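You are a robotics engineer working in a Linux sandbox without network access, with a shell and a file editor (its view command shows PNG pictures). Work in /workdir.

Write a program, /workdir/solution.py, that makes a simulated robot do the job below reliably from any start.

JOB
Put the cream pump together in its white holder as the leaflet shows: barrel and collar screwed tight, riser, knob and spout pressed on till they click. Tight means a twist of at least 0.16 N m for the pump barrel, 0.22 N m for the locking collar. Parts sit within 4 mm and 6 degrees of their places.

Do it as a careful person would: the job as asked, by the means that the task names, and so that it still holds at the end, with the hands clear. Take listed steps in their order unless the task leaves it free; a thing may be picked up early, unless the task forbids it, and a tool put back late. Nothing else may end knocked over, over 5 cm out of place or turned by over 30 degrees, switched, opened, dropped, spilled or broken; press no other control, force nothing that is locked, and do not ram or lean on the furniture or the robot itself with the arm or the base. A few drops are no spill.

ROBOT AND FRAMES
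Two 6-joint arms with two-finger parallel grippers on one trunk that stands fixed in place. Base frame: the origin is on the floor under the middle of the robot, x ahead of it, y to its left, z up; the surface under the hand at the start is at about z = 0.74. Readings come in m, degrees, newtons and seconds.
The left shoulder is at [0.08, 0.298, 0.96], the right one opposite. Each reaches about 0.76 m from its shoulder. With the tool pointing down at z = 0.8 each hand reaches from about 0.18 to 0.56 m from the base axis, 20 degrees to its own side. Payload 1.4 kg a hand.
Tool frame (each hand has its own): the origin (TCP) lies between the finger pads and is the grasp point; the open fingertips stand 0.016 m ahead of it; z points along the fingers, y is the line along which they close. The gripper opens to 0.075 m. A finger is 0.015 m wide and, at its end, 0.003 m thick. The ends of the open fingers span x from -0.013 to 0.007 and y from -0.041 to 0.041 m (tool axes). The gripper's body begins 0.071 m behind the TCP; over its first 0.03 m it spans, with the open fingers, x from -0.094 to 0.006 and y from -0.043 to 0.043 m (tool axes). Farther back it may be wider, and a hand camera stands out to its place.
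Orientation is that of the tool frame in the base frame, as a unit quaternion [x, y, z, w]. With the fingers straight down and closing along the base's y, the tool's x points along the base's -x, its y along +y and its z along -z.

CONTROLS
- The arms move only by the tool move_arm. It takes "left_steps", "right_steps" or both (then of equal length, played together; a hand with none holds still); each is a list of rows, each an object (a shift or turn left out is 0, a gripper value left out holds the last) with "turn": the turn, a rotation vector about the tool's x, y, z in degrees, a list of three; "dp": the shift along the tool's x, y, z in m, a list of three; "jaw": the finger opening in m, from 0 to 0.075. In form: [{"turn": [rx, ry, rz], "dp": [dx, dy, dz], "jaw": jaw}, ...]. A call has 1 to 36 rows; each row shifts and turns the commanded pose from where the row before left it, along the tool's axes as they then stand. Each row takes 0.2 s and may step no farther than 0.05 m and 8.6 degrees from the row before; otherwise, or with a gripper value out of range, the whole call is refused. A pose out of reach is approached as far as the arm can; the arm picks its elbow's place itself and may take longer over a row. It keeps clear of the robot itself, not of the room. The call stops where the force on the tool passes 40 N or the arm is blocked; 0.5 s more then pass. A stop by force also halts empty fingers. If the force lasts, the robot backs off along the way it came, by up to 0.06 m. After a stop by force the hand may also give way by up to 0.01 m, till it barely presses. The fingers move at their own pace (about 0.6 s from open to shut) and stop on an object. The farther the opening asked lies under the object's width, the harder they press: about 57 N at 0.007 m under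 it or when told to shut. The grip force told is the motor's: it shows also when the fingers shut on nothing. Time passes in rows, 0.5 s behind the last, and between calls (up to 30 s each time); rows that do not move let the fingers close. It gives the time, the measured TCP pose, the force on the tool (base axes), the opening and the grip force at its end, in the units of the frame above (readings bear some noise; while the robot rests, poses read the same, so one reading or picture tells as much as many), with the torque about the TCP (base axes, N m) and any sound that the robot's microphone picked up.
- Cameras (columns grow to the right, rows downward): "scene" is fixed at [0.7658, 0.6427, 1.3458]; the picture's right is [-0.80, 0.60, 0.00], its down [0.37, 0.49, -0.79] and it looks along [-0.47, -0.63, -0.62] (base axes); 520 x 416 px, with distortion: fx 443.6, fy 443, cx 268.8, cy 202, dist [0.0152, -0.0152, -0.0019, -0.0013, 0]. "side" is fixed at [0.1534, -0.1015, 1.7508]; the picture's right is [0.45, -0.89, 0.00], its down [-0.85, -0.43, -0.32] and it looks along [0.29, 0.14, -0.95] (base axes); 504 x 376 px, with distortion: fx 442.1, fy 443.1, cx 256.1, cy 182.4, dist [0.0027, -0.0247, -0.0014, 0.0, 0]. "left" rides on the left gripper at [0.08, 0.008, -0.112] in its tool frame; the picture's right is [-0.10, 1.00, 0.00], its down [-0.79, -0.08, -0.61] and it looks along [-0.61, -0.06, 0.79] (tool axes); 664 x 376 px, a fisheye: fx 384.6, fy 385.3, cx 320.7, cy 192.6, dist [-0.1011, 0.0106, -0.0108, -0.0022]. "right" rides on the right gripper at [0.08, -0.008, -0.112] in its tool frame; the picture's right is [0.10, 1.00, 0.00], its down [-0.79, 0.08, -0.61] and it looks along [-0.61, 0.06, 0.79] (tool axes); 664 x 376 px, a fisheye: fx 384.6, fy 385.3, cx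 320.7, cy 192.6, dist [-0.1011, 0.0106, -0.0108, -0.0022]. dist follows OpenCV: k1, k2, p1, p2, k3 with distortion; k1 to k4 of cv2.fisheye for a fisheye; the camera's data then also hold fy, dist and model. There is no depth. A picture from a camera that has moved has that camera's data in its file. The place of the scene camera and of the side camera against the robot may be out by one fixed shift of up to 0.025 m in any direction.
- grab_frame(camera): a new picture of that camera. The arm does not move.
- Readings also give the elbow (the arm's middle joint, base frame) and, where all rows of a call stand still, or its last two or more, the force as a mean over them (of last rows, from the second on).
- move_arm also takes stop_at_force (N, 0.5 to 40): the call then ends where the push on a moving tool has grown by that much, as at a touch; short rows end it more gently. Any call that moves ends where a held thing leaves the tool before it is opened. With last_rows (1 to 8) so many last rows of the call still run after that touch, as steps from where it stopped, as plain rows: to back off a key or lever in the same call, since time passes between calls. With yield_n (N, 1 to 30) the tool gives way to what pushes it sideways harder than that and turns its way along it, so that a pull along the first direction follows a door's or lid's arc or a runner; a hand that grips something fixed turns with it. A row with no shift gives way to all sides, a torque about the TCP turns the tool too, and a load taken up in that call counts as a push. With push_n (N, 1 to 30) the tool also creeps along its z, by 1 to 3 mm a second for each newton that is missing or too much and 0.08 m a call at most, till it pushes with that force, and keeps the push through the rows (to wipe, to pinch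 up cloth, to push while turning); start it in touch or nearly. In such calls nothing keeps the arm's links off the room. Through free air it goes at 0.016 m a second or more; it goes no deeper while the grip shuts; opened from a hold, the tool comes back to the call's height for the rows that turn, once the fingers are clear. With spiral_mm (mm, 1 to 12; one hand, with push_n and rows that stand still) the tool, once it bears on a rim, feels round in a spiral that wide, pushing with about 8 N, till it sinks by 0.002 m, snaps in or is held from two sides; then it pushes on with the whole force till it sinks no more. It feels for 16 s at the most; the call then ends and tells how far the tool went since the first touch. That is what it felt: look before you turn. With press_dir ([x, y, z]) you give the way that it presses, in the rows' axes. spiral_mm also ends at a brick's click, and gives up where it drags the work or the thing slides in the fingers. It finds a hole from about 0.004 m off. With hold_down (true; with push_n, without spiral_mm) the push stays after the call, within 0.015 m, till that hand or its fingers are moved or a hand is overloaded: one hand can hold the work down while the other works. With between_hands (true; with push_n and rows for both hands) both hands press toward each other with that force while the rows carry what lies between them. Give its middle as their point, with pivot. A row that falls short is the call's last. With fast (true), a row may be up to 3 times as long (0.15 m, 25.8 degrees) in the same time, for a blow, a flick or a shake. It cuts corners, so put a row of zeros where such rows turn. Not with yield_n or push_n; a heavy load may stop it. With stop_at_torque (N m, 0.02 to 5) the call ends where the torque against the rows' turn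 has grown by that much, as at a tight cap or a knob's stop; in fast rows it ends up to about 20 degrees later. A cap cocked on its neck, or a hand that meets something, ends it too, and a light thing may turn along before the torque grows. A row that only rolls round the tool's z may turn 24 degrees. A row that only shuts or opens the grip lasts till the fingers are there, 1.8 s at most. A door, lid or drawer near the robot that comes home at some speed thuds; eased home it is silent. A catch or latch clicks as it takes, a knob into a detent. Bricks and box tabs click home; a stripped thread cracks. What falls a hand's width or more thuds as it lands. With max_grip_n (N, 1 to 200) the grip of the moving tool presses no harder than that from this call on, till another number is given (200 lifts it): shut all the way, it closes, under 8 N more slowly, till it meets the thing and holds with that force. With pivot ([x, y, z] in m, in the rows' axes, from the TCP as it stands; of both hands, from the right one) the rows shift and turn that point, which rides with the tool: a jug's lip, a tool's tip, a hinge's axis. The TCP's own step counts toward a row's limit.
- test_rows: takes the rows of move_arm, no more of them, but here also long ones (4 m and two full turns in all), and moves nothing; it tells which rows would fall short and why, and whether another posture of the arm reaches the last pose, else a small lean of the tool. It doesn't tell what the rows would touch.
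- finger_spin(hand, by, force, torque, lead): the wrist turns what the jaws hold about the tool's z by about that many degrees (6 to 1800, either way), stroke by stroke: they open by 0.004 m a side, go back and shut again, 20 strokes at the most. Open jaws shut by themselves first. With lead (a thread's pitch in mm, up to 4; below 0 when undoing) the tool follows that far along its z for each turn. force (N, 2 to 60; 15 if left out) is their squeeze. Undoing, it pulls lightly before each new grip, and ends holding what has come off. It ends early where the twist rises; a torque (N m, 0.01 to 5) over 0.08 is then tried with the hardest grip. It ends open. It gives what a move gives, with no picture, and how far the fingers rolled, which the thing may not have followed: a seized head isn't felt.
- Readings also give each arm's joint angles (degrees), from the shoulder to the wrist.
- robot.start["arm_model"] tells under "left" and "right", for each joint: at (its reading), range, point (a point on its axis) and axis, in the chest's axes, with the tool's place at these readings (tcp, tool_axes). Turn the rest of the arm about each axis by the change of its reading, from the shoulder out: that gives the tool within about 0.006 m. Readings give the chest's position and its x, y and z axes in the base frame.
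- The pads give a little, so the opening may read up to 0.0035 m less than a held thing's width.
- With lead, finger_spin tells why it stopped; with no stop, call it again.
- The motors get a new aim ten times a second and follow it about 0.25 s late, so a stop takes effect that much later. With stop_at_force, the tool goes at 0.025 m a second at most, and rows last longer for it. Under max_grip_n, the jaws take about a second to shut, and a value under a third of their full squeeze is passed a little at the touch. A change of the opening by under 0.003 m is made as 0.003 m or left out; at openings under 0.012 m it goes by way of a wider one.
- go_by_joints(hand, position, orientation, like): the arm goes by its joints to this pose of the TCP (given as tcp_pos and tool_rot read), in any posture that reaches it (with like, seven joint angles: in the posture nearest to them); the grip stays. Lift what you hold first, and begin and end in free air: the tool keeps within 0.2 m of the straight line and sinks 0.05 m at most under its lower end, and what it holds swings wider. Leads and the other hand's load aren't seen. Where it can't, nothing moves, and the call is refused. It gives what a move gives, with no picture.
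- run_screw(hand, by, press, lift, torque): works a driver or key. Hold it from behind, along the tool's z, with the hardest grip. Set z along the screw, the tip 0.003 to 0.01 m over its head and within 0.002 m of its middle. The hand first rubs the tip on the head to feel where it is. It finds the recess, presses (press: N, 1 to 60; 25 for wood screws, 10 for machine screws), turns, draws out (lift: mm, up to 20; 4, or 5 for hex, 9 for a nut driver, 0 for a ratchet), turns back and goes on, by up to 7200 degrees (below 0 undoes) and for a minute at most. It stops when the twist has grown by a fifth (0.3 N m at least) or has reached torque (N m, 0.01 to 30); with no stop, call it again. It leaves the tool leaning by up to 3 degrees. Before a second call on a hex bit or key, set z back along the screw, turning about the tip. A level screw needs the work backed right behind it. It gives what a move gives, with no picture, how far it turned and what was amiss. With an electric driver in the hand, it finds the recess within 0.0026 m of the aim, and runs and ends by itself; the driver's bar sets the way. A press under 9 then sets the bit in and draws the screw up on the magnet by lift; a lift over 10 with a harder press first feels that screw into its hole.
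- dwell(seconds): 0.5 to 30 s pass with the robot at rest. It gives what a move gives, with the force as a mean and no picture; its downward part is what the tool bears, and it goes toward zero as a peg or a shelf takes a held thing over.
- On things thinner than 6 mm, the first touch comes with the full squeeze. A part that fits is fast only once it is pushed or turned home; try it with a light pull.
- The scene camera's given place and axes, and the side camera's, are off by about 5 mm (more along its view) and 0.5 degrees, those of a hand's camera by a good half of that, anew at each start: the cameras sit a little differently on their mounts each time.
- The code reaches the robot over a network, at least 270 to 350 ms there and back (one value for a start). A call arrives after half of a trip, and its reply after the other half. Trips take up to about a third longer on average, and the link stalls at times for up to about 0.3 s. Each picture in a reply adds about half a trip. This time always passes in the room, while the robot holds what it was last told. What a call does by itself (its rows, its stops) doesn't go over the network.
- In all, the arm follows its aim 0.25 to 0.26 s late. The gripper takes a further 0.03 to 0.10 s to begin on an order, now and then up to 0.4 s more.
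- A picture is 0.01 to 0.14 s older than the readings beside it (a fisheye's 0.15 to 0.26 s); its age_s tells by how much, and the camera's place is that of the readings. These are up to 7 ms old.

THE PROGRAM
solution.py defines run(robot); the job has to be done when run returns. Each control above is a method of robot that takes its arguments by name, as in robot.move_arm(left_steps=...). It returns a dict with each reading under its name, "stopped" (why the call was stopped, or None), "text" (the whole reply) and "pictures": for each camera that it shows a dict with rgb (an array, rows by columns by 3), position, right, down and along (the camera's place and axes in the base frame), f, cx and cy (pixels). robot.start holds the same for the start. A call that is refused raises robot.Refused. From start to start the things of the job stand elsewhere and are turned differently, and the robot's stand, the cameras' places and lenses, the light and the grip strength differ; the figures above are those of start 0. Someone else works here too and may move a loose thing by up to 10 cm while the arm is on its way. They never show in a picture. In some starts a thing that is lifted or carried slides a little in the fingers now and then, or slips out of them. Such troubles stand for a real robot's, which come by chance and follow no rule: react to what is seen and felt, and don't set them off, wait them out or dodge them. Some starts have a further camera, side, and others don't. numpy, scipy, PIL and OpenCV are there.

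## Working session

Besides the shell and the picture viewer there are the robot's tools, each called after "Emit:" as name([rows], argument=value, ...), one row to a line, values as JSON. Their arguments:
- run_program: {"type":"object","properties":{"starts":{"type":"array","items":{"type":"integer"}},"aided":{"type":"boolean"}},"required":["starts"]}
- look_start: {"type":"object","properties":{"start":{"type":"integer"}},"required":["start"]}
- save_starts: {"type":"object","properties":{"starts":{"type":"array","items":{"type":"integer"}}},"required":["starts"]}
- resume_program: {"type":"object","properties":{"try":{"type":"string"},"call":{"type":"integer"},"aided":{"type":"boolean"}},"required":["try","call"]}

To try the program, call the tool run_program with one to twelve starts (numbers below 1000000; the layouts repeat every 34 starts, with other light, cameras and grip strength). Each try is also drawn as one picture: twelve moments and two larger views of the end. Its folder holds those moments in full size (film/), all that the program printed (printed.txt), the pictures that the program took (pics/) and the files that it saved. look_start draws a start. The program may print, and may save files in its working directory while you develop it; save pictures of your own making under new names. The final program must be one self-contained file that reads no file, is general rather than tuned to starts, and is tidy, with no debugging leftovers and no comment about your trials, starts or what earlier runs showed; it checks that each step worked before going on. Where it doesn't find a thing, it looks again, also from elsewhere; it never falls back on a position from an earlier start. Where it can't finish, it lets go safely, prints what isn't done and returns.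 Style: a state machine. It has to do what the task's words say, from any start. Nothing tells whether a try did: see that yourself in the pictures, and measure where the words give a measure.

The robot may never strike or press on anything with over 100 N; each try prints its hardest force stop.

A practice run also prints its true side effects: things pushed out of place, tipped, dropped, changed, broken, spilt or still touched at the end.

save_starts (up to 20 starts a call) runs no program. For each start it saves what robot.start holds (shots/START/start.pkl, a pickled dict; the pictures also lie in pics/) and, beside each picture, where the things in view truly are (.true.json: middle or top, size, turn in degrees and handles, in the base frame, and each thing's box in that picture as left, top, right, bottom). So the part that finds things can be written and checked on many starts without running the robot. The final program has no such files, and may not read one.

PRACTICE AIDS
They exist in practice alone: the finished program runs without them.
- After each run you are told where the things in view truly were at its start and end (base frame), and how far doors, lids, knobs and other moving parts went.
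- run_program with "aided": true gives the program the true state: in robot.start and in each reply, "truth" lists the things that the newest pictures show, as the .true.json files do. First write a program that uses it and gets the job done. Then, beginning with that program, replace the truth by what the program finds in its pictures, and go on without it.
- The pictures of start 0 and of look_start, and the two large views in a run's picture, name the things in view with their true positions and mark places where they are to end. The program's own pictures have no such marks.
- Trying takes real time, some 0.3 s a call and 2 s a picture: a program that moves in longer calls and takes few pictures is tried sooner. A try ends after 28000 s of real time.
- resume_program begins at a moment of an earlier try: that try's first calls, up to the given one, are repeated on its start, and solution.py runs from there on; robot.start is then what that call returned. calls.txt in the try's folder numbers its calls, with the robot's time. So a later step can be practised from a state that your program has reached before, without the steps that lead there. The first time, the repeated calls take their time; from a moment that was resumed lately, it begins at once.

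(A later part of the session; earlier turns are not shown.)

Emit:
run_program(starts=[4,5,6,7,8,9,10,11,12,13])

```text
start 4: the program ran to its end; ended at 2330 s after 1189 calls; force stops 0; side effects: none; picture: runs/054_start4/film.png
truly, at the start (base frame, m): valve body middle [0.459, 0.206, 0.765], turned -61.0 degrees; valve ball middle [0.35, 0.054, 0.747], turned 155.0 degrees; valve ball middle [0.518, 0.042, 0.747], turned -41.0 degrees; return spring middle [0.506, -0.085, 0.767], turned 45.0 degrees; pump plunger middle [0.47, -0.006, 0.777], turned -44.0 degrees; cover plate middle [0.242, -0.267, 0.754], turned -33.0 degrees; pump barrel middle [0.48, 0.106, 0.763], turned 30.0 degrees; riser tube middle [0.398, -0.3, 0.808], turned -90.0 degrees; locking collar middle [0.499, -0.194, 0.75], turned 63.0 degrees; pump knob middle [0.208, -0.375, 0.752], turned 44.0 degrees; pump spout middle [0.399, -0.375, 0.779], turned -90.0 degrees; drying board middle [0.334, 0.188, 0.752], turned -84.0 degrees; drying board middle [0.348, -0.3, 0.76], turned -90.0 degrees; leaflet middle [0.69, -0.083, 0.873], turned -79.0 degrees; red plug middle [0.284, 0.508, 0.747], turned -90.0 degrees; green plug middle [0.2, 0.508, 0.747], turned -90.0 degrees
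truly, at the end (base frame, m): valve body middle [0.389, -0.049, 0.768], turned -90.0 degrees; valve ball middle [0.389, -0.02, 0.769], turned -78.0 degrees; valve ball middle [0.389, -0.084, 0.763], turned 86.0 degrees; return spring middle [0.389, -0.02, 0.805], turned 60.0 degrees; pump plunger middle [0.389, -0.02, 0.87], turned -94.0 degrees; cover plate middle [0.389, -0.05, 0.851], turned -92.0 degrees; pump barrel middle [0.389, -0.02, 0.819], turned 33.0 degrees; riser tube middle [0.389, -0.084, 0.835], turned -59.0 degrees; locking collar middle [0.389, -0.02, 0.867], turned -31.0 degrees; pump knob middle [0.389, -0.02, 0.91], turned -134.0 degrees; pump spout middle [0.364, -0.084, 0.897], turned -89.0 degrees; green plug middle [0.2, 0.508, 0.747], turned -90.0 degrees; red plug middle [0.284, 0.508, 0.747], turned -90.0 degrees; blue plug middle [0.242, 0.578, 0.747], turned -90.0 degrees; yellow plug middle [0.326, 0.578, 0.747], turned -90.0 degrees; drying board middle [0.348, -0.3, 0.76], turned -90.0 degrees
57 Setback: the body slipped out of the fingers.
126 The body is in place.
139 Setback: the first ball slipped out of the fingers.
212 The first ball is in place.
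238 The second ball is in place.
245 Setback: the barrel is not where it was.
294 Setback: the barrel slipped out of the fingers.
504 The barrel is in place.
558 The riser is in place.
594 The spring is in place.
641 The plunger is in place.
742 The cover is in place.
758 Setback: the collar slipped out of the fingers.
981 The collar is in place.
1064 The knob is in place.
1079 Setback: the spout slipped out of the fingers.
1187 The spout is in place.
1189 The pump is together.

start 5: the program ran to its end; ended at 2204 s after 1100 calls; force stops 0; side effects: none; picture: runs/054_start5/film.png
truly, at the start (base frame, m): valve body middle [0.23, 0.147, 0.766], turned -135.0 degrees; valve ball middle [0.49, 0.073, 0.747], turned 9.0 degrees; valve ball middle [0.344, 0.016, 0.747], turned -100.0 degrees; return spring middle [0.3, -0.175, 0.767], turned 44.0 degrees; pump plunger middle [0.2, 0.249, 0.777], turned 128.0 degrees; cover plate middle [0.514, -0.097, 0.746], turned 103.0 degrees; pump barrel middle [0.268, -0.052, 0.76], turned 58.0 degrees; riser tube middle [0.371, -0.382, 0.808], turned -87.0 degrees; locking collar middle [0.23, -0.191, 0.75], turned -155.0 degrees; pump knob middle [0.248, -0.437, 0.76], turned 142.0 degrees; pump spout middle [0.376, -0.457, 0.779], turned -87.0 degrees; drying board middle [0.348, 0.145, 0.752], turned -90.0 degrees; drying board middle [0.321, -0.384, 0.76], turned -87.0 degrees; leaflet middle [0.687, -0.165, 0.873], turned -93.0 degrees
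truly, at the end (base frame, m): valve body middle [0.388, -0.099, 0.768], turned -90.0 degrees; valve ball middle [0.387, -0.134, 0.763], turned 108.0 degrees; return spring middle [0.388, -0.071, 0.805], turned -14.0 degrees; pump plunger middle [0.389, -0.07, 0.87], turned 7.0 degrees; cover plate middle [0.388, -0.101, 0.851], turned -92.0 degrees; pump barrel middle [0.388, -0.07, 0.819], turned 106.0 degrees; riser tube middle [0.388, -0.134, 0.835], turned -142.0 degrees; locking collar middle [0.388, -0.07, 0.867], turned 74.0 degrees; pump knob middle [0.389, -0.07, 0.91], turned 132.0 degrees; pump spout middle [0.364, -0.134, 0.897], turned -90.0 degrees; yellow plug middle [0.326, 0.528, 0.747], turned -90.0 degrees; drying board middle [0.321, -0.384, 0.76], turned -87.0 degrees; drying board middle [0.348, 0.145, 0.752], turned -90.0 degrees; yellow price ticket middle [0.35, -0.829, 0.77], turned -90.0 degrees
82 The body is in place.
107 The first ball is in place.
144 The second ball is in place.
303 The barrel is in place.
316 Setback: the riser slipped out of the fingers.
396 The riser is in place.
434 The spring is in place.
449 Setback: the plunger slipped out of the fingers.
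548 The plunger is in place.
613 The cover is in place.
628 Setback: the collar slipped out of the fingers.
838 The collar is in place.
854 Setback: the knob slipped out of the fingers.
955 The knob is in place.
969 Setback: the spout slipped out of the fingers.
1098 The spout is in place.
1100 The pump is together.

start 6: the program ran to its end; ended at 2185 s after 1077 calls; force stops 0; side effects: none; picture: runs/054_start6/film.png
truly, at the start (base frame, m): valve body middle [0.373, 0.248, 0.768], turned 99.0 degrees; valve ball middle [0.517, -0.005, 0.747], turned 58.0 degrees; valve ball middle [0.453, 0.293, 0.747], turned 63.0 degrees; return spring middle [0.58, -0.1, 0.767], turned -95.0 degrees; pump plunger middle [0.549, 0.261, 0.777], turned 115.0 degrees; cover plate middle [0.55, -0.387, 0.746], turned 108.0 degrees; pump barrel middle [0.214, 0.044, 0.761], turned 17.0 degrees; riser tube middle [0.424, -0.325, 0.808], turned -97.0 degrees; locking collar middle [0.353, -0.323, 0.758], turned 39.0 degrees; pump knob middle [0.363, -0.49, 0.752], turned 65.0 degrees; pump spout middle [0.416, -0.4, 0.779], turned -97.0 degrees; green plug middle [0.25, 0.458, 0.747], turned -90.0 degrees; red plug middle [0.334, 0.458, 0.747], turned -90.0 degrees; blue plug middle [0.292, 0.528, 0.747], turned -90.0 degrees; yellow plug middle [0.376, 0.528, 0.747], turned -90.0 degrees; drying board middle [0.374, -0.319, 0.76], turned -97.0 degrees
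truly, at the end (base frame, m): valve body middle [0.438, -0.099, 0.768], turned -90.0 degrees; valve ball middle [0.438, -0.133, 0.763], turned -91.0 degrees; valve ball middle [0.439, -0.069, 0.769], turned 75.0 degrees; return spring middle [0.437, -0.069, 0.805], turned -106.0 degrees; pump plunger middle [0.439, -0.069, 0.87], turned 82.0 degrees; cover plate middle [0.438, -0.101, 0.851], turned -93.0 degrees; pump barrel middle [0.438, -0.07, 0.819], turned -46.0 degrees; riser tube middle [0.438, -0.134, 0.835], turned -80.0 degrees; locking collar middle [0.438, -0.07, 0.867], turned 30.0 degrees; pump knob middle [0.439, -0.069, 0.91], turned 25.0 degrees; pump spout middle [0.413, -0.133, 0.897], turned -90.0 degrees; green plug middle [0.25, 0.458, 0.747], turned -90.0 degrees; blue plug middle [0.292, 0.528, 0.747], turned -90.0 degrees; red plug middle [0.334, 0.458, 0.747], turned -90.0 degrees; yellow plug middle [0.376, 0.528, 0.747], turned -90.0 degrees; drying board middle [0.374, -0.319, 0.76], turned -97.0 degrees
58 Setback: the body slipped out of the fingers.
132 The body is in place.
168 The first ball is in place.
184 Setback: the second ball slipped out of the fingers.
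247 The second ball is in place.
421 The barrel is in place.
434 Setback: the riser slipped out of the fingers.
525 The riser is in place.
567 The spring is in place.
610 The plunger is in place.
679 The cover is in place.
836 The collar is in place.
850 Setback: the knob slipped out of the fingers.
935 The knob is in place.
947 Setback: the spout slipped out of the fingers.
1075 The spout is in place.
1077 The pump is together.

start 7: the program ran to its end; ended at 1768 s after 798 calls; force stops 0; side effects: none; picture: runs/054_start7/film.png
truly, at the start (base frame, m): valve body middle [0.298, 0.166, 0.76], turned 93.0 degrees; valve ball middle [0.411, 0.109, 0.755], turned -117.0 degrees; valve ball middle [0.393, 0.19, 0.755], turned 60.0 degrees; return spring middle [0.321, 0.056, 0.752], turned -91.0 degrees; pump plunger middle [0.391, 0.314, 0.777], turned 126.0 degrees; cover plate middle [0.42, -0.252, 0.754], turned -46.0 degrees; pump barrel middle [0.347, -0.099, 0.76], turned 24.0 degrees; riser tube middle [0.534, -0.342, 0.808], turned -102.0 degrees; locking collar middle [0.607, -0.124, 0.75], turned 81.0 degrees; pump knob middle [0.523, -0.274, 0.76], turned -89.0 degrees; pump spout middle [0.519, -0.415, 0.779], turned -102.0 degrees; drying board middle [0.455, 0.145, 0.752], turned -91.0 degrees; drying board middle [0.485, -0.331, 0.76], turned -102.0 degrees; green plug middle [0.3, 0.458, 0.747], turned -90.0 degrees; red plug middle [0.384, 0.458, 0.747], turned -90.0 degrees
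truly, at the end (base frame, m): valve body middle [0.488, -0.099, 0.768], turned -90.0 degrees; return spring middle [0.489, -0.069, 0.805], turned -119.0 degrees; pump plunger middle [0.488, -0.07, 0.87], turned 129.0 degrees; cover plate middle [0.488, -0.099, 0.849], turned -90.0 degrees; pump barrel middle [0.488, -0.07, 0.819], turned -115.0 degrees; riser tube middle [0.488, -0.134, 0.835], turned -74.0 degrees; locking collar middle [0.571, -0.098, 0.75], turned 83.0 degrees; pump knob middle [0.524, -0.274, 0.76], turned -89.0 degrees; pump spout middle [0.519, -0.415, 0.779], turned -102.0 degrees; green plug middle [0.3, 0.458, 0.747], turned -90.0 degrees; blue plug middle [0.342, 0.528, 0.747], turned -90.0 degrees; red plug middle [0.384, 0.458, 0.747], turned -90.0 degrees; yellow plug middle [0.426, 0.528, 0.747], turned -90.0 degrees; drying board middle [0.485, -0.331, 0.76], turned -102.0 degrees
59 Setback: the body slipped out of the fingers.
132 The body is in place.
162 The first ball is in place.
176 Setback: the second ball slipped out of the fingers.
247 The second ball is in place.
419 The barrel is in place.
471 The riser is in place.
485 Setback: the spring slipped out of the fingers.
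588 The spring is in place.
626 The plunger is in place.
670 The cover is in place.
684 Setback: the collar slipped out of the fingers.
722 Setback: no way to bring the collar.
760 Setback: no way to bring the collar.
798 Setback: no way to bring the collar.
798 Not done: collar, knob, spout

start 8: the program ran to its end; ended at 1231 s after 466 calls; force stops 0; side effects: pump barrel on the floor; pump plunger on the floor; picture: runs/054_start8/film.png
truly, at the start (base frame, m): valve body middle [0.517, 0.389, 0.76], turned 36.0 degrees; valve ball middle [0.214, 0.234, 0.747], turned 22.0 degrees; valve ball middle [0.399, -0.014, 0.755], turned -93.0 degrees; return spring middle [0.285, -0.02, 0.767], turned 162.0 degrees; pump plunger middle [0.219, 0.286, 0.75], turned -105.0 degrees; cover plate middle [0.327, -0.206, 0.751], turned -147.0 degrees; pump barrel middle [0.501, 0.101, 0.764], turned -73.0 degrees; riser tube middle [0.443, -0.319, 0.808], turned -84.0 degrees; locking collar middle [0.484, -0.255, 0.758], turned 147.0 degrees; pump knob middle [0.35, -0.296, 0.76], turned 28.0 degrees; pump spout middle [0.451, -0.393, 0.779], turned -84.0 degrees; drying board middle [0.372, 0.182, 0.752], turned -95.0 degrees; drying board middle [0.393, -0.324, 0.76], turned -84.0 degrees; leaflet middle [0.674, -0.025, 0.873], turned -87.0 degrees; red plug middle [0.284, 0.508, 0.747], turned -90.0 degrees; green plug middle [0.2, 0.508, 0.747], turned -90.0 degrees
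truly, at the end (base frame, m): valve body middle [0.387, -0.049, 0.768], turned -90.0 degrees; valve ball middle [0.387, -0.021, 0.769], turned 47.0 degrees; return spring middle [0.285, -0.02, 0.767], turned 162.0 degrees; cover plate middle [0.327, -0.206, 0.751], turned -147.0 degrees; pump barrel middle [0.213, 0.327, 0.021], turned 99.0 degrees; riser tube middle [0.443, -0.319, 0.808], turned -84.0 degrees; locking collar middle [0.484, -0.255, 0.758], turned 147.0 degrees; pump knob middle [0.35, -0.296, 0.76], turned 28.0 degrees; pump spout middle [0.451, -0.393, 0.779], turned -84.0 degrees; green plug middle [0.2, 0.508, 0.747], turned -90.0 degrees; red plug middle [0.284, 0.508, 0.747], turned -90.0 degrees; blue plug middle [0.242, 0.578, 0.747], turned -90.0 degrees; yellow plug middle [0.326, 0.578, 0.747], turned -90.0 degrees; drying board middle [0.393, -0.324, 0.76], turned -84.0 degrees; yellow price ticket middle [0.35, -0.779, 0.77], turned -90.0 degrees; drying board middle [0.372, 0.182, 0.752], turned -95.0 degrees
80 Setback: the body slipped out of the fingers.
150 The body is in place.
179 The first ball is in place.
193 Setback: the second ball slipped out of the fingers.
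263 The second ball is in place.
279 Setback: the barrel slipped out of the fingers.
354 Setback: no way to bring the barrel.
429 Setback: no way to bring the barrel.
466 Setback: no way to bring the barrel.
466 Not done: barrel, riser, spring, plunger, cover, collar, knob, spout

start 9: the program ran to its end; ended at 2131 s after 1143 calls; force stops 0; side effects: none; picture: runs/054_start9/film.png
truly, at the start (base frame, m): valve body middle [0.301, 0.231, 0.768], turned -55.0 degrees; valve ball middle [0.435, -0.055, 0.755], turned 130.0 degrees; valve ball middle [0.556, 0.242, 0.747], turned 117.0 degrees; return spring middle [0.353, 0.019, 0.767], turned 96.0 degrees; pump plunger middle [0.35, -0.119, 0.777], turned 116.0 degrees; cover plate middle [0.55, -0.443, 0.751], turned 6.0 degrees; pump barrel middle [0.555, -0.039, 0.76], turned -179.0 degrees; riser tube middle [0.472, -0.322, 0.808], turned -100.0 degrees; locking collar middle [0.285, -0.117, 0.75], turned -2.0 degrees; pump knob middle [0.258, -0.365, 0.752], turned 87.0 degrees; pump spout middle [0.46, -0.396, 0.779], turned -100.0 degrees; drying board middle [0.396, 0.196, 0.752], turned -79.0 degrees; drying board middle [0.423, -0.313, 0.76], turned -100.0 degrees; red plug middle [0.334, 0.458, 0.747], turned -90.0 degrees; green plug middle [0.25, 0.458, 0.747], turned -90.0 degrees
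truly, at the end (base frame, m): valve body middle [0.439, -0.098, 0.768], turned -90.0 degrees; return spring middle [0.44, -0.07, 0.805], turned 0.0 degrees; pump plunger middle [0.439, -0.069, 0.87], turned 69.0 degrees; cover plate middle [0.439, -0.1, 0.851], turned -89.0 degrees; pump barrel middle [0.439, -0.069, 0.819], turned -92.0 degrees; riser tube middle [0.439, -0.133, 0.835], turned -74.0 degrees; locking collar middle [0.439, -0.069, 0.867], turned -52.0 degrees; pump knob middle [0.439, -0.069, 0.91], turned 89.0 degrees; pump spout middle [0.414, -0.134, 0.897], turned -89.0 degrees; green plug middle [0.25, 0.458, 0.747], turned -90.0 degrees; blue plug middle [0.292, 0.528, 0.747], turned -90.0 degrees; red plug middle [0.334, 0.458, 0.747], turned -90.0 degrees; yellow plug middle [0.376, 0.528, 0.747], turned -90.0 degrees; drying board middle [0.423, -0.313, 0.76], turned -100.0 degrees; drying board middle [0.396, 0.196, 0.752], turned -79.0 degrees
102 The body is in place.
133 The first ball is in place.
147 Setback: the second ball slipped out of the fingers.
220 The second ball is in place.
400 The barrel is in place.
441 The riser is in place.
455 Setback: the spring slipped out of the fingers.
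553 The spring is in place.
598 The plunger is in place.
714 The cover is in place.
728 Setback: the collar slipped out of the fingers.
917 The collar is in place.
931 Setback: the knob slipped out of the fingers.
1031 The knob is in place.
1046 Setback: the spout slipped out of the fingers.
1141 The spout is in place.
1143 The pump is together.

start 10: the program ran to its end; ended at 1033 s after 467 calls; force stops 0; side effects: none; picture: runs/054_start10/film.png
truly, at the start (base frame, m): valve body middle [0.305, -0.037, 0.764], turned -106.0 degrees; valve ball middle [0.224, 0.274, 0.755], turned -48.0 degrees; valve ball middle [0.372, 0.19, 0.755], turned 119.0 degrees; return spring middle [0.528, 0.353, 0.767], turned -76.0 degrees; pump plunger middle [0.207, 0.022, 0.777], turned -5.0 degrees; cover plate middle [0.6, -0.343, 0.746], turned -178.0 degrees; pump barrel middle [0.499, 0.116, 0.76], turned 72.0 degrees; riser tube middle [0.386, -0.237, 0.808], turned -86.0 degrees; locking collar middle [0.247, -0.401, 0.75], turned -154.0 degrees; pump knob middle [0.232, -0.318, 0.757], turned 19.0 degrees; pump spout middle [0.391, -0.312, 0.779], turned -86.0 degrees; drying board middle [0.336, -0.24, 0.76], turned -86.0 degrees; drying board middle [0.307, 0.277, 0.752], turned -87.0 degrees; leaflet middle [0.697, -0.02, 0.873], turned -84.0 degrees
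truly, at the end (base frame, m): valve body middle [0.388, 0.001, 0.768], turned -91.0 degrees; valve ball middle [0.388, -0.033, 0.763], turned 108.0 degrees; return spring middle [0.528, 0.353, 0.767], turned -76.0 degrees; pump plunger middle [0.207, 0.022, 0.777], turned -5.0 degrees; cover plate middle [0.6, -0.343, 0.746], turned -178.0 degrees; pump barrel middle [0.388, 0.03, 0.819], turned 127.0 degrees; riser tube middle [0.398, -0.156, 0.759], turned -3.0 degrees; locking collar middle [0.247, -0.401, 0.75], turned -154.0 degrees; pump knob middle [0.232, -0.318, 0.757], turned 19.0 degrees; pump spout middle [0.391, -0.312, 0.779], turned -86.0 degrees; green plug middle [0.2, 0.558, 0.747], turned -90.0 degrees; red plug middle [0.284, 0.558, 0.747], turned -90.0 degrees; blue plug middle [0.242, 0.628, 0.747], turned -90.0 degrees; yellow plug middle [0.326, 0.628, 0.747], turned -90.0 degrees; drying board middle [0.308, 0.277, 0.752], turned -87.0 degrees; yellow price ticket middle [0.35, -0.729, 0.77], turned -90.0 degrees
75 The body is in place.
99 The first ball is in place.
130 The second ball is in place.
144 Setback: the barrel slipped out of the fingers.
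340 The barrel is in place.
355 Setback: the riser slipped out of the fingers.
394 Setback: no way to bring the riser.
430 Setback: no way to bring the riser.
467 Setback: no way to bring the riser.
467 Not done: riser, spring, plunger, cover, collar, knob, spout

start 11: the program ran to its end; ended at 2336 s after 1184 calls; force stops 0; side effects: none; picture: runs/054_start11/film.png
truly, at the start (base frame, m): valve body middle [0.228, -0.122, 0.76], turned -129.0 degrees; valve ball middle [0.395, -0.069, 0.755], turned 106.0 degrees; valve ball middle [0.4, 0.186, 0.755], turned 28.0 degrees; return spring middle [0.215, 0.177, 0.767], turned 159.0 degrees; pump plunger middle [0.286, -0.062, 0.75], turned 35.0 degrees; cover plate middle [0.235, -0.418, 0.754], turned -163.0 degrees; pump barrel middle [0.22, 0.026, 0.76], turned -43.0 degrees; riser tube middle [0.393, -0.358, 0.808], turned -91.0 degrees; locking collar middle [0.522, -0.205, 0.75], turned 134.0 degrees; pump knob middle [0.608, -0.385, 0.752], turned -156.0 degrees; pump spout middle [0.392, -0.433, 0.779], turned -91.0 degrees; drying board middle [0.419, 0.164, 0.752], turned -76.0 degrees; drying board middle [0.343, -0.356, 0.76], turned -91.0 degrees; leaflet middle [0.673, -0.1, 0.873], turned -89.0 degrees
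truly, at the end (base frame, m): valve body middle [0.388, -0.099, 0.768], turned -91.0 degrees; valve ball middle [0.388, -0.07, 0.769], turned -98.0 degrees; valve ball middle [0.388, -0.133, 0.763], turned -94.0 degrees; return spring middle [0.388, -0.068, 0.805], turned -22.0 degrees; pump plunger middle [0.388, -0.069, 0.87], turned -12.0 degrees; cover plate middle [0.388, -0.1, 0.851], turned -93.0 degrees; pump barrel middle [0.388, -0.07, 0.819], turned -105.0 degrees; riser tube middle [0.388, -0.134, 0.835], turned 44.0 degrees; locking collar middle [0.388, -0.07, 0.867], turned 141.0 degrees; pump knob middle [0.388, -0.069, 0.91], turned -75.0 degrees; pump spout middle [0.363, -0.134, 0.897], turned -89.0 degrees; drying board middle [0.343, -0.357, 0.76], turned -91.0 degrees; drying board middle [0.419, 0.164, 0.752], turned -76.0 degrees; yellow price ticket middle [0.35, -0.829, 0.77], turned -90.0 degrees
80 Setback: the body slipped out of the fingers.
161 The body is in place.
192 The first ball is in place.
208 Setback: the second ball slipped out of the fingers.
270 The second ball is in place.
422 The barrel is in place.
436 Setback: the riser slipped out of the fingers.
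522 The riser is in place.
565 The spring is in place.
636 The plunger is in place.
652 Setback: the cover slipped out of the fingers.
798 The cover is in place.
954 The collar is in place.
963 Setback: the knob has gone.
1050 The knob is in place.
1062 Setback: the spout slipped out of the fingers.
1182 The spout is in place.
1184 The pump is together.

start 12: the program ran to its end; ended at 2054 s after 1087 calls; force stops 0; side effects: none; picture: runs/054_start12/film.png
truly, at the start (base frame, m): valve body middle [0.322, 0.273, 0.766], turned -61.0 degrees; valve ball middle [0.583, 0.31, 0.747], turned 70.0 degrees; valve ball middle [0.53, 0.259, 0.755], turned 3.0 degrees; return spring middle [0.571, 0.075, 0.767], turned -87.0 degrees; pump plunger middle [0.635, 0.386, 0.777], turned -135.0 degrees; cover plate middle [0.31, -0.341, 0.751], turned 73.0 degrees; pump barrel middle [0.314, -0.029, 0.76], turned -48.0 degrees; riser tube middle [0.486, -0.254, 0.808], turned -91.0 degrees; locking collar middle [0.642, -0.331, 0.75], turned 34.0 degrees; pump knob middle [0.559, -0.116, 0.752], turned 26.0 degrees; pump spout middle [0.486, -0.329, 0.779], turned -91.0 degrees; green plug middle [0.3, 0.558, 0.747], turned -90.0 degrees; red plug middle [0.384, 0.558, 0.747], turned -90.0 degrees; blue plug middle [0.342, 0.628, 0.747], turned -90.0 degrees; yellow plug middle [0.426, 0.628, 0.747], turned -90.0 degrees; drying board middle [0.436, -0.253, 0.76], turned -91.0 degrees
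truly, at the end (base frame, m): valve body middle [0.488, 0.0, 0.768], turned -90.0 degrees; return spring middle [0.489, 0.031, 0.805], turned -7.0 degrees; pump plunger middle [0.489, 0.03, 0.87], turned -170.0 degrees; cover plate middle [0.488, 0.0, 0.851], turned -91.0 degrees; pump barrel middle [0.488, 0.029, 0.819], turned -119.0 degrees; riser tube middle [0.488, -0.035, 0.835], turned -74.0 degrees; locking collar middle [0.488, 0.029, 0.867], turned 49.0 degrees; pump knob middle [0.509, -0.091, 0.752], turned 79.0 degrees; pump spout middle [0.486, -0.329, 0.779], turned -91.0 degrees; green plug middle [0.3, 0.558, 0.747], turned -90.0 degrees; red plug middle [0.384, 0.558, 0.747], turned -90.0 degrees; blue plug middle [0.342, 0.628, 0.747], turned -90.0 degrees; yellow plug middle [0.426, 0.628, 0.747], turned -90.0 degrees; drying board middle [0.436, -0.253, 0.76], turned -91.0 degrees; yellow price ticket middle [0.45, -0.729, 0.77], turned -90.0 degrees; drying board middle [0.448, 0.245, 0.752], turned -90.0 degrees
88 The body is in place.
124 The first ball is in place.
140 Setback: the second ball slipped out of the fingers.
211 The second ball is in place.
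385 The barrel is in place.
432 The riser is in place.
446 Setback: the spring slipped out of the fingers.
558 The spring is in place.
608 The plunger is in place.
621 Setback: the cover slipped out of the fingers.
748 The cover is in place.
959 The collar is in place.
972 Setback: the knob slipped out of the fingers.
1011 Setback: no way to bring the knob.
1049 Setback: no way to bring the knob.
1087 Setback: no way to bring the knob.
1087 Not done: knob, spout

start 13: the program ran to its end; ended at 2357 s after 1143 calls; force stops 0; side effects: none; picture: runs/054_start13/film.png
truly, at the start (base frame, m): valve body middle [0.554, 0.352, 0.765], turned 101.0 degrees; valve ball middle [0.358, 0.29, 0.747], turned -177.0 degrees; valve ball middle [0.346, 0.206, 0.747], turned -81.0 degrees; return spring middle [0.64, -0.069, 0.767], turned 147.0 degrees; pump plunger middle [0.635, 0.371, 0.777], turned -137.0 degrees; cover plate middle [0.38, -0.272, 0.753], turned -3.0 degrees; pump barrel middle [0.441, -0.117, 0.76], turned -133.0 degrees; riser tube middle [0.548, -0.3, 0.808], turned -90.0 degrees; locking collar middle [0.34, -0.031, 0.75], turned -87.0 degrees; pump knob middle [0.487, -0.444, 0.752], turned -75.0 degrees; pump spout middle [0.549, -0.375, 0.779], turned -90.0 degrees; drying board middle [0.498, -0.3, 0.76], turned -90.0 degrees; drying board middle [0.515, 0.175, 0.752], turned -84.0 degrees; yellow price ticket middle [0.5, -0.779, 0.77], turned -90.0 degrees
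truly, at the end (base frame, m): 
93 Setback: the body slipped out of the fingers.
168 The body is in place.
195 The first ball is in place.
232 The second ball is in place.
418 The barrel is in place.
432 Setback: the riser slipped out of the fingers.
482 Setback: missed the riser.
603 The riser is in place.
617 Setback: the spring slipped out of the fingers.
727 The spring is in place.
765 The plunger is in place.
829 The cover is in place.
1016 The collar is in place.
1030 Setback: the knob slipped out of the fingers.
1068 Setback: no way to bring the knob.
1105 Setback: no way to bring the knob.
1143 Setback: no way to bring the knob.
1143 Not done: knob, spout
```

```bash
cd /workdir && ls && wc -l src/*
```

```text
build.sh
dev
kin.py
pics
runs
shots
solution.py
src
start0
tmp
truth.py
up.py
   105 src/00_head.py
   205 src/10_shapes.py
    58 src/15_models.py
   136 src/20_camera.py
    84 src/25_fit.py
   227 src/30_belief.py
   111 src/35_hand.py
    81 src/38_terrain.py
   132 src/40_world.py
   215 src/50_arm.py
   153 src/55_grasp.py
   370 src/60_search.py
    32 src/65_steps.py
   214 src/68_plan.py
   198 src/70_cell.py
   273 src/72_join.py
   168 src/80_job.py
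  2762 total
## ctx13
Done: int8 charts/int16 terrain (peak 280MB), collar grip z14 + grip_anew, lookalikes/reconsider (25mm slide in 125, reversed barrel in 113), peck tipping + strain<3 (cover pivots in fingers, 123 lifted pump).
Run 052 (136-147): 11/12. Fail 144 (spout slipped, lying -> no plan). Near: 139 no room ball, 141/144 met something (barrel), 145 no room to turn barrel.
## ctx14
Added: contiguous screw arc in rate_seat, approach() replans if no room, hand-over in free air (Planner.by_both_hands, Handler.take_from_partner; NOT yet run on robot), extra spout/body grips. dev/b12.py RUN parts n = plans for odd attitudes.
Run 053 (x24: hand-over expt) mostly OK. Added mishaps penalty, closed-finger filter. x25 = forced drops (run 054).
```

```bash
cd /workdir && cat src/68_plan.py
```

```text
# ---------------------------------------------------------------------------------------------
# Planning how to bring a part somewhere, if need be by setting it down on the way.
# ---------------------------------------------------------------------------------------------

APART = 0.06        # how far a hand stands back before it takes a part from the other, or after giving it


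@dataclass
class Carry:
    """One leg of a part's way: the hand, its grasp, and the part's pose at the end."""
    cost: float
    hand: Hand
    grasp: Grasp
    goal: np.ndarray
    to_seat: bool
    relay: tuple = ()       # from a goal in free air: the other hand's ways to the seat and the table


class Planner:
    """A graph whose nodes are poses of one part. Two are linked where one grasp serves in both."""
    LEG = 1.5           # the cost of picking a part up once more

    def __init__(self, world, thing, without=()):
        thing.straighten()
        self.world, self.thing, self.shape = world, thing, thing.shape
        self.hands, self.grasps = list(world.hands.values()), grasps_of(thing.shape)
        self.terrain = world.terrain([thing, *without])
        offset = world.ring_offset(thing)
        self.start = self.rate(thing.pose()) if offset is None else self.rate_in_ring(offset)

    def rate(self, place, lift=0.03):
        """The costs by hand, by grasp, and by the turn about its z that makes no odds to a round part."""
        terrain = Terrain([(self.shape, place)], self.terrain)
        costs = np.array([rate_grasps(hand, self.grasps, place, terrain, lift) for hand in self.hands])
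        return costs.reshape(2, -1, TURNS if self.shape in SYMMETRIC else 1)

    def rate_in_ring(self, offset):
        """The fingers get down to a ball in the ring only corner first, closing along the wall."""
        place = self.thing.pose()
        tools = place @ np.array([grasp.tool for grasp in self.grasps])
        snags = (tools[:, :3, 1] @ offset / (2 * MM)) ** 2 + 40 * (tools[:, 2, 0] + np.sin(20 * DEG)) ** 2
        return self.rate(shifted(z=0.012) @ place) + snags.reshape(-1, TURNS)

    def rate_seat(self, step, seat):
        lowest = step.low if step.means == "weight" else 0
        costs = self.rate(seat @ shifted(z=lowest * MM), (step.clear - lowest + 18) * MM)
        if step.means == "press":       # a push beside the part's axis would cock it
            costs[:, np.reshape([grasp.point[:2].any() for grasp in self.grasps], costs.shape[1:])] = np.inf
        if step.means == "screw":
            ahead, back = (np.cumprod([np.roll(np.isfinite(costs), way * turn, -1) for turn in range(1, TURNS)],
                                      0).sum(0) * 360 / TURNS for way in (1, -1))
            stroke = np.clip(ahead + back, 1, 360)
            costs = costs + np.where(stroke >= 45, 200 / stroke, np.inf) + 2 * (ahead < 30)
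        return costs

    def free_spots(self, reach, shunned):
        """Level spots with room for the part, on the table or a board, away from these points."""
        tops, (x, y, _) = self.terrain.floors(BENCH)[..., 1], self.world.things["holder"].centre()
        usable = (BENCH[..., 0] > x - TABLE_EDGE + 0.03) & (BENCH[..., 0] < 0.6) & (abs(BENCH[..., 1] - y) < 0.42)
        room = np.max([cv2.distanceTransform(np.uint8(usable & (abs(tops - level) < 2 * MM)), cv2.DIST_L2, 5) * 4 * MM
                       for level in (TABLE, TABLE + 8 * MM)], 0)
        for point in shunned:
            room[length(BENCH - point[:2]) < 0.13] = 0
        scores = np.where(room > reach + 8 * MM, np.minimum(room, reach + 0.05) - 0.2 * abs(BENCH[..., 0] - 0.34), -1)
        spots = []
        while len(spots) < 10 and scores.max() > -1:
            spot = np.unravel_index(scores.argmax(), scores.shape)
            spots.append(np.r_[BENCH[spot], tops[spot]])
            scores[length(BENCH - BENCH[spot]) < 0.09] = -1
        return spots

    def stops(self, attitude, shunned=()):
        """Poses in this attitude at which the part can be left, each with its costs."""
        place = resting(self.shape, attitude)
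        reach = length(carry(place, self.shape.skin)[:, :2]).max()
        yaws = [0] if self.shape in SYMMETRIC and abs(place[2, 2]) > 0.99 else range(0, 360, 45)
        places = [shifted(*spot) @ turned(EZ, yaw * DEG) @ place for spot in self.free_spots(reach, shunned) for yaw in yaws]
        return [(place, self.rate(place)) for place in places]

    def leg(self, cost, hand, grasp, node, to_seat):
        """The way to a node with this grasp. A round part ends turned as it suits the hand best."""
        place, rated = node
        kind = grasp // rated.shape[-1]
        first, last = self.grasps[grasp], self.grasps[kind * rated.shape[-1] + rated[hand, kind].argmin()]
        return Carry(cost, self.hands[hand], first, place @ last.tool @ inverse(first.tool), to_seat)

    def cheapest(self, goals, stops, to_seat):
        """The first leg of the cheapest way to one of the goals."""
        nodes = goals + stops
        costs = np.array([rated.min(-1) for _, rated in nodes])
        costs += np.reshape([length(place[:2, 3] - self.thing.pose()[:2, 3]) for place, _ in nodes], (-1, 1, 1))
        remaining = np.r_[np.zeros(len(goals)), np.full(len(stops), np.inf)]
        for _ in range(3):
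            onward = (costs + remaining[:, None, None]).min(0)
            remaining = np.minimum(remaining, (costs + onward).min((1, 2)) + self.LEG)
        totals = self.start.min(-1) + costs + remaining[:, None, None]
        node, hand, kind = np.unravel_index(totals.argmin(), totals.shape)
        grasp = kind * self.start.shape[-1] + self.start[hand, kind].argmin()
        return self.leg(totals.min(), hand, grasp, nodes[node], to_seat and node < len(goals))

    def meeting(self, giver, grasps):
        """The part's pose in free air at which both hands best reach their grasps, or None."""
        hands = self.hands[giver], self.hands[1 - giver]
        facing = swing(grasps[0].tool[:3, 2] - grasps[1].tool[:3, 2], EY * hands[1].side)
        places = np.array([shifted(x, 0, z) @ turned(EY, roll * DEG) @ facing @ shifted(*-self.shape.centre)
                           for x in (0.3, 0.36, 0.42) for z in (1.0, 1.05) for roll in range(0, 360, 10)])
        leeway = np.full(len(places), np.inf)
        for (hand, grasp), back in itertools.product(zip(hands, grasps), (0, APART)):
            postures = hand.kinematics.solve(places @ grasp.tool @ shifted(z=-back))
            leeway = np.minimum(leeway, hand.leeway(postures))
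            fine = leeway > 6 * DEG
            leeway[fine] *= self.terrain.room(hand, postures[fine], grasp.opening) > 12 * MM
        return places[leeway.argmax()] if leeway.max() > 6 * DEG else None

    def pairs(self, giving, taking):
        """Grasps from different sides for a hand that gives and one that takes, the cheapest first."""
        pads, found = np.array([grasp.pads for grasp in self.grasps]), []
        fingers = np.array([grasp.tool[:3, 2] for grasp in self.grasps])
        for hand, first in np.argwhere(giving < 16):
            spaced = length(pads[:, None] - pads[first][:, None]).min((1, 2)) > 16 * MM
            suitable = spaced & (fingers @ fingers[first] < 0.05) & (taking[1 - hand] < 8)
            found += [(giving[hand, first] + taking[1 - hand, second], hand, first, second)
                      for second in np.flatnonzero(suitable)]
        return sorted(found)[:30000]

    def by_both_hands(self, goal, stops):
        """The first leg of a way on which one hand passes the part to the other, or None. That can
        turn a part right over."""
        turns = self.start.shape[-1]
        offers = np.array([self.start] + [rated + (self.start.min(-1) + rated.min(-1)).min() + self.LEG
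                                          for _, rated in stops])
        giving = np.where(offers == offers.min((0, 3))[..., None], offers, np.inf).reshape(len(offers), 2, -1)
        laying = np.array([rated.min(-1) for _, rated in stops])
        taking = np.where(laying.min(0) < np.inf, goal[1].min(-1), np.inf).repeat(turns, 1)
        for cost, hand, first, second in self.pairs(giving.min(0), taking):
            grasps, cost = (self.grasps[first], self.grasps[second]), cost + 6 * self.LEG
            if hands_clear(*grasps) and (place := self.meeting(hand, grasps)) is not None:
                if source := giving[:, hand, first].argmin():
                    return replace(self.cheapest([stops[source - 1]], [], False), cost=cost)
                spare = stops[laying[:, 1 - hand, second // turns].argmin()]
                relay = [self.leg(cost, 1 - hand, second, node, node is goal) for node in (goal, spare)]
                return Carry(cost, self.hands[hand], grasps[0], place, True, relay)
        return None

    def to_seat(self, step, seat):
        goals, stops = [(seat, self.rate_seat(step, seat))], []
        best = self.cheapest(goals, stops, True)
        if np.isfinite(self.start).any() and np.isfinite(goals[0][1]).any():
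            for attitude, place in enumerate(ATTITUDES[self.shape]):
                if best.cost > (5 if attitude == 0 else 11) and place[2, 2] > -0.9:
                    stops += self.stops(attitude)
                    best = self.cheapest(goals, stops, True)
            if best.cost > 16 and stops and (way := self.by_both_hands(goals[0], stops)) and way.cost < best.cost:
                return way
        return best

    def aside(self, shunned):
        """The way to any spot away from these points."""
        goals = []
        for attitude in range(len(ATTITUDES[self.shape])) if np.isfinite(self.start).any() else ():
            goals += self.stops(attitude, shunned)
            if goals and (best := self.cheapest(goals, [], False)).cost < 12:
                return best
        return None

    def in_place(self, step):
        """The hand and the grasp for fastening the part where it stands."""
        costs = self.rate_seat(step, self.thing.pose()).reshape(2, -1)
        if not np.isfinite(costs).any():
            raise Setback(f"no way to grip the {step.part} in the pump")
        hand, grasp = np.unravel_index(costs.argmin(), costs.shape)
        return self.hands[hand], self.grasps[grasp]


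def on_holder(world, thing):
    points = carry(seen(world.things["holder"], thing), thing.shape.skin)
    return (abs(points[:, :2]) < (0.064, 0.035)).all(1).any()


def boxed_in(world, thing):
    """Whether the pump will stand in the way of picking this part up when its turn comes."""
    places = {"holder": world.things["holder"].pose()}
    if length(thing.centre() - places["holder"][:3, 3]) > 0.2:
        return False
    for step in itertools.takewhile(lambda step: step.part != thing.name, STEPS):
        places[step.part] = places[step.base] @ step.local
    planner = Planner(world, thing, world.loose())
    planner.terrain = Terrain([(SHAPES[name], place) for name, place in places.items()], planner.terrain)
    return planner.rate(thing.pose()).min() > max(planner.start.min() + 1.5, 4)


def choose_carry(world, step, seat):
    """The thing to pick up next for this step, and its way: the part, or what is in its way."""
    part = world.things[step.part]
    others = [thing for thing in world.loose() if thing.known and thing is not part]
    shunned = [world.things["holder"].centre(), part.centre()]
    for thing in others:
        if on_holder(world, thing) or boxed_in(world, thing):
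            if way := Planner(world, thing).aside(shunned):
                return thing, way
    if world.ring_offset(part) is not None:     # the hold on it will be too shallow for work
        if way := Planner(world, part).aside(shunned[:1]):
            return part, way
    direct = Planner(world, part).to_seat(step, seat)
    if direct.cost > 16:
        for thing in sorted(others, key=lambda thing: length(shunned - thing.centre()).min())[:4]:
            if Planner(world, part, [thing]).to_seat(step, seat).cost < direct.cost - 4:
                if way := Planner(world, thing).aside(shunned):
                    return thing, way
    if direct.cost == np.inf or any(on_holder(world, thing) for thing in others):
        raise Setback(f"no way to bring the {step.part}")
    return part, direct
```

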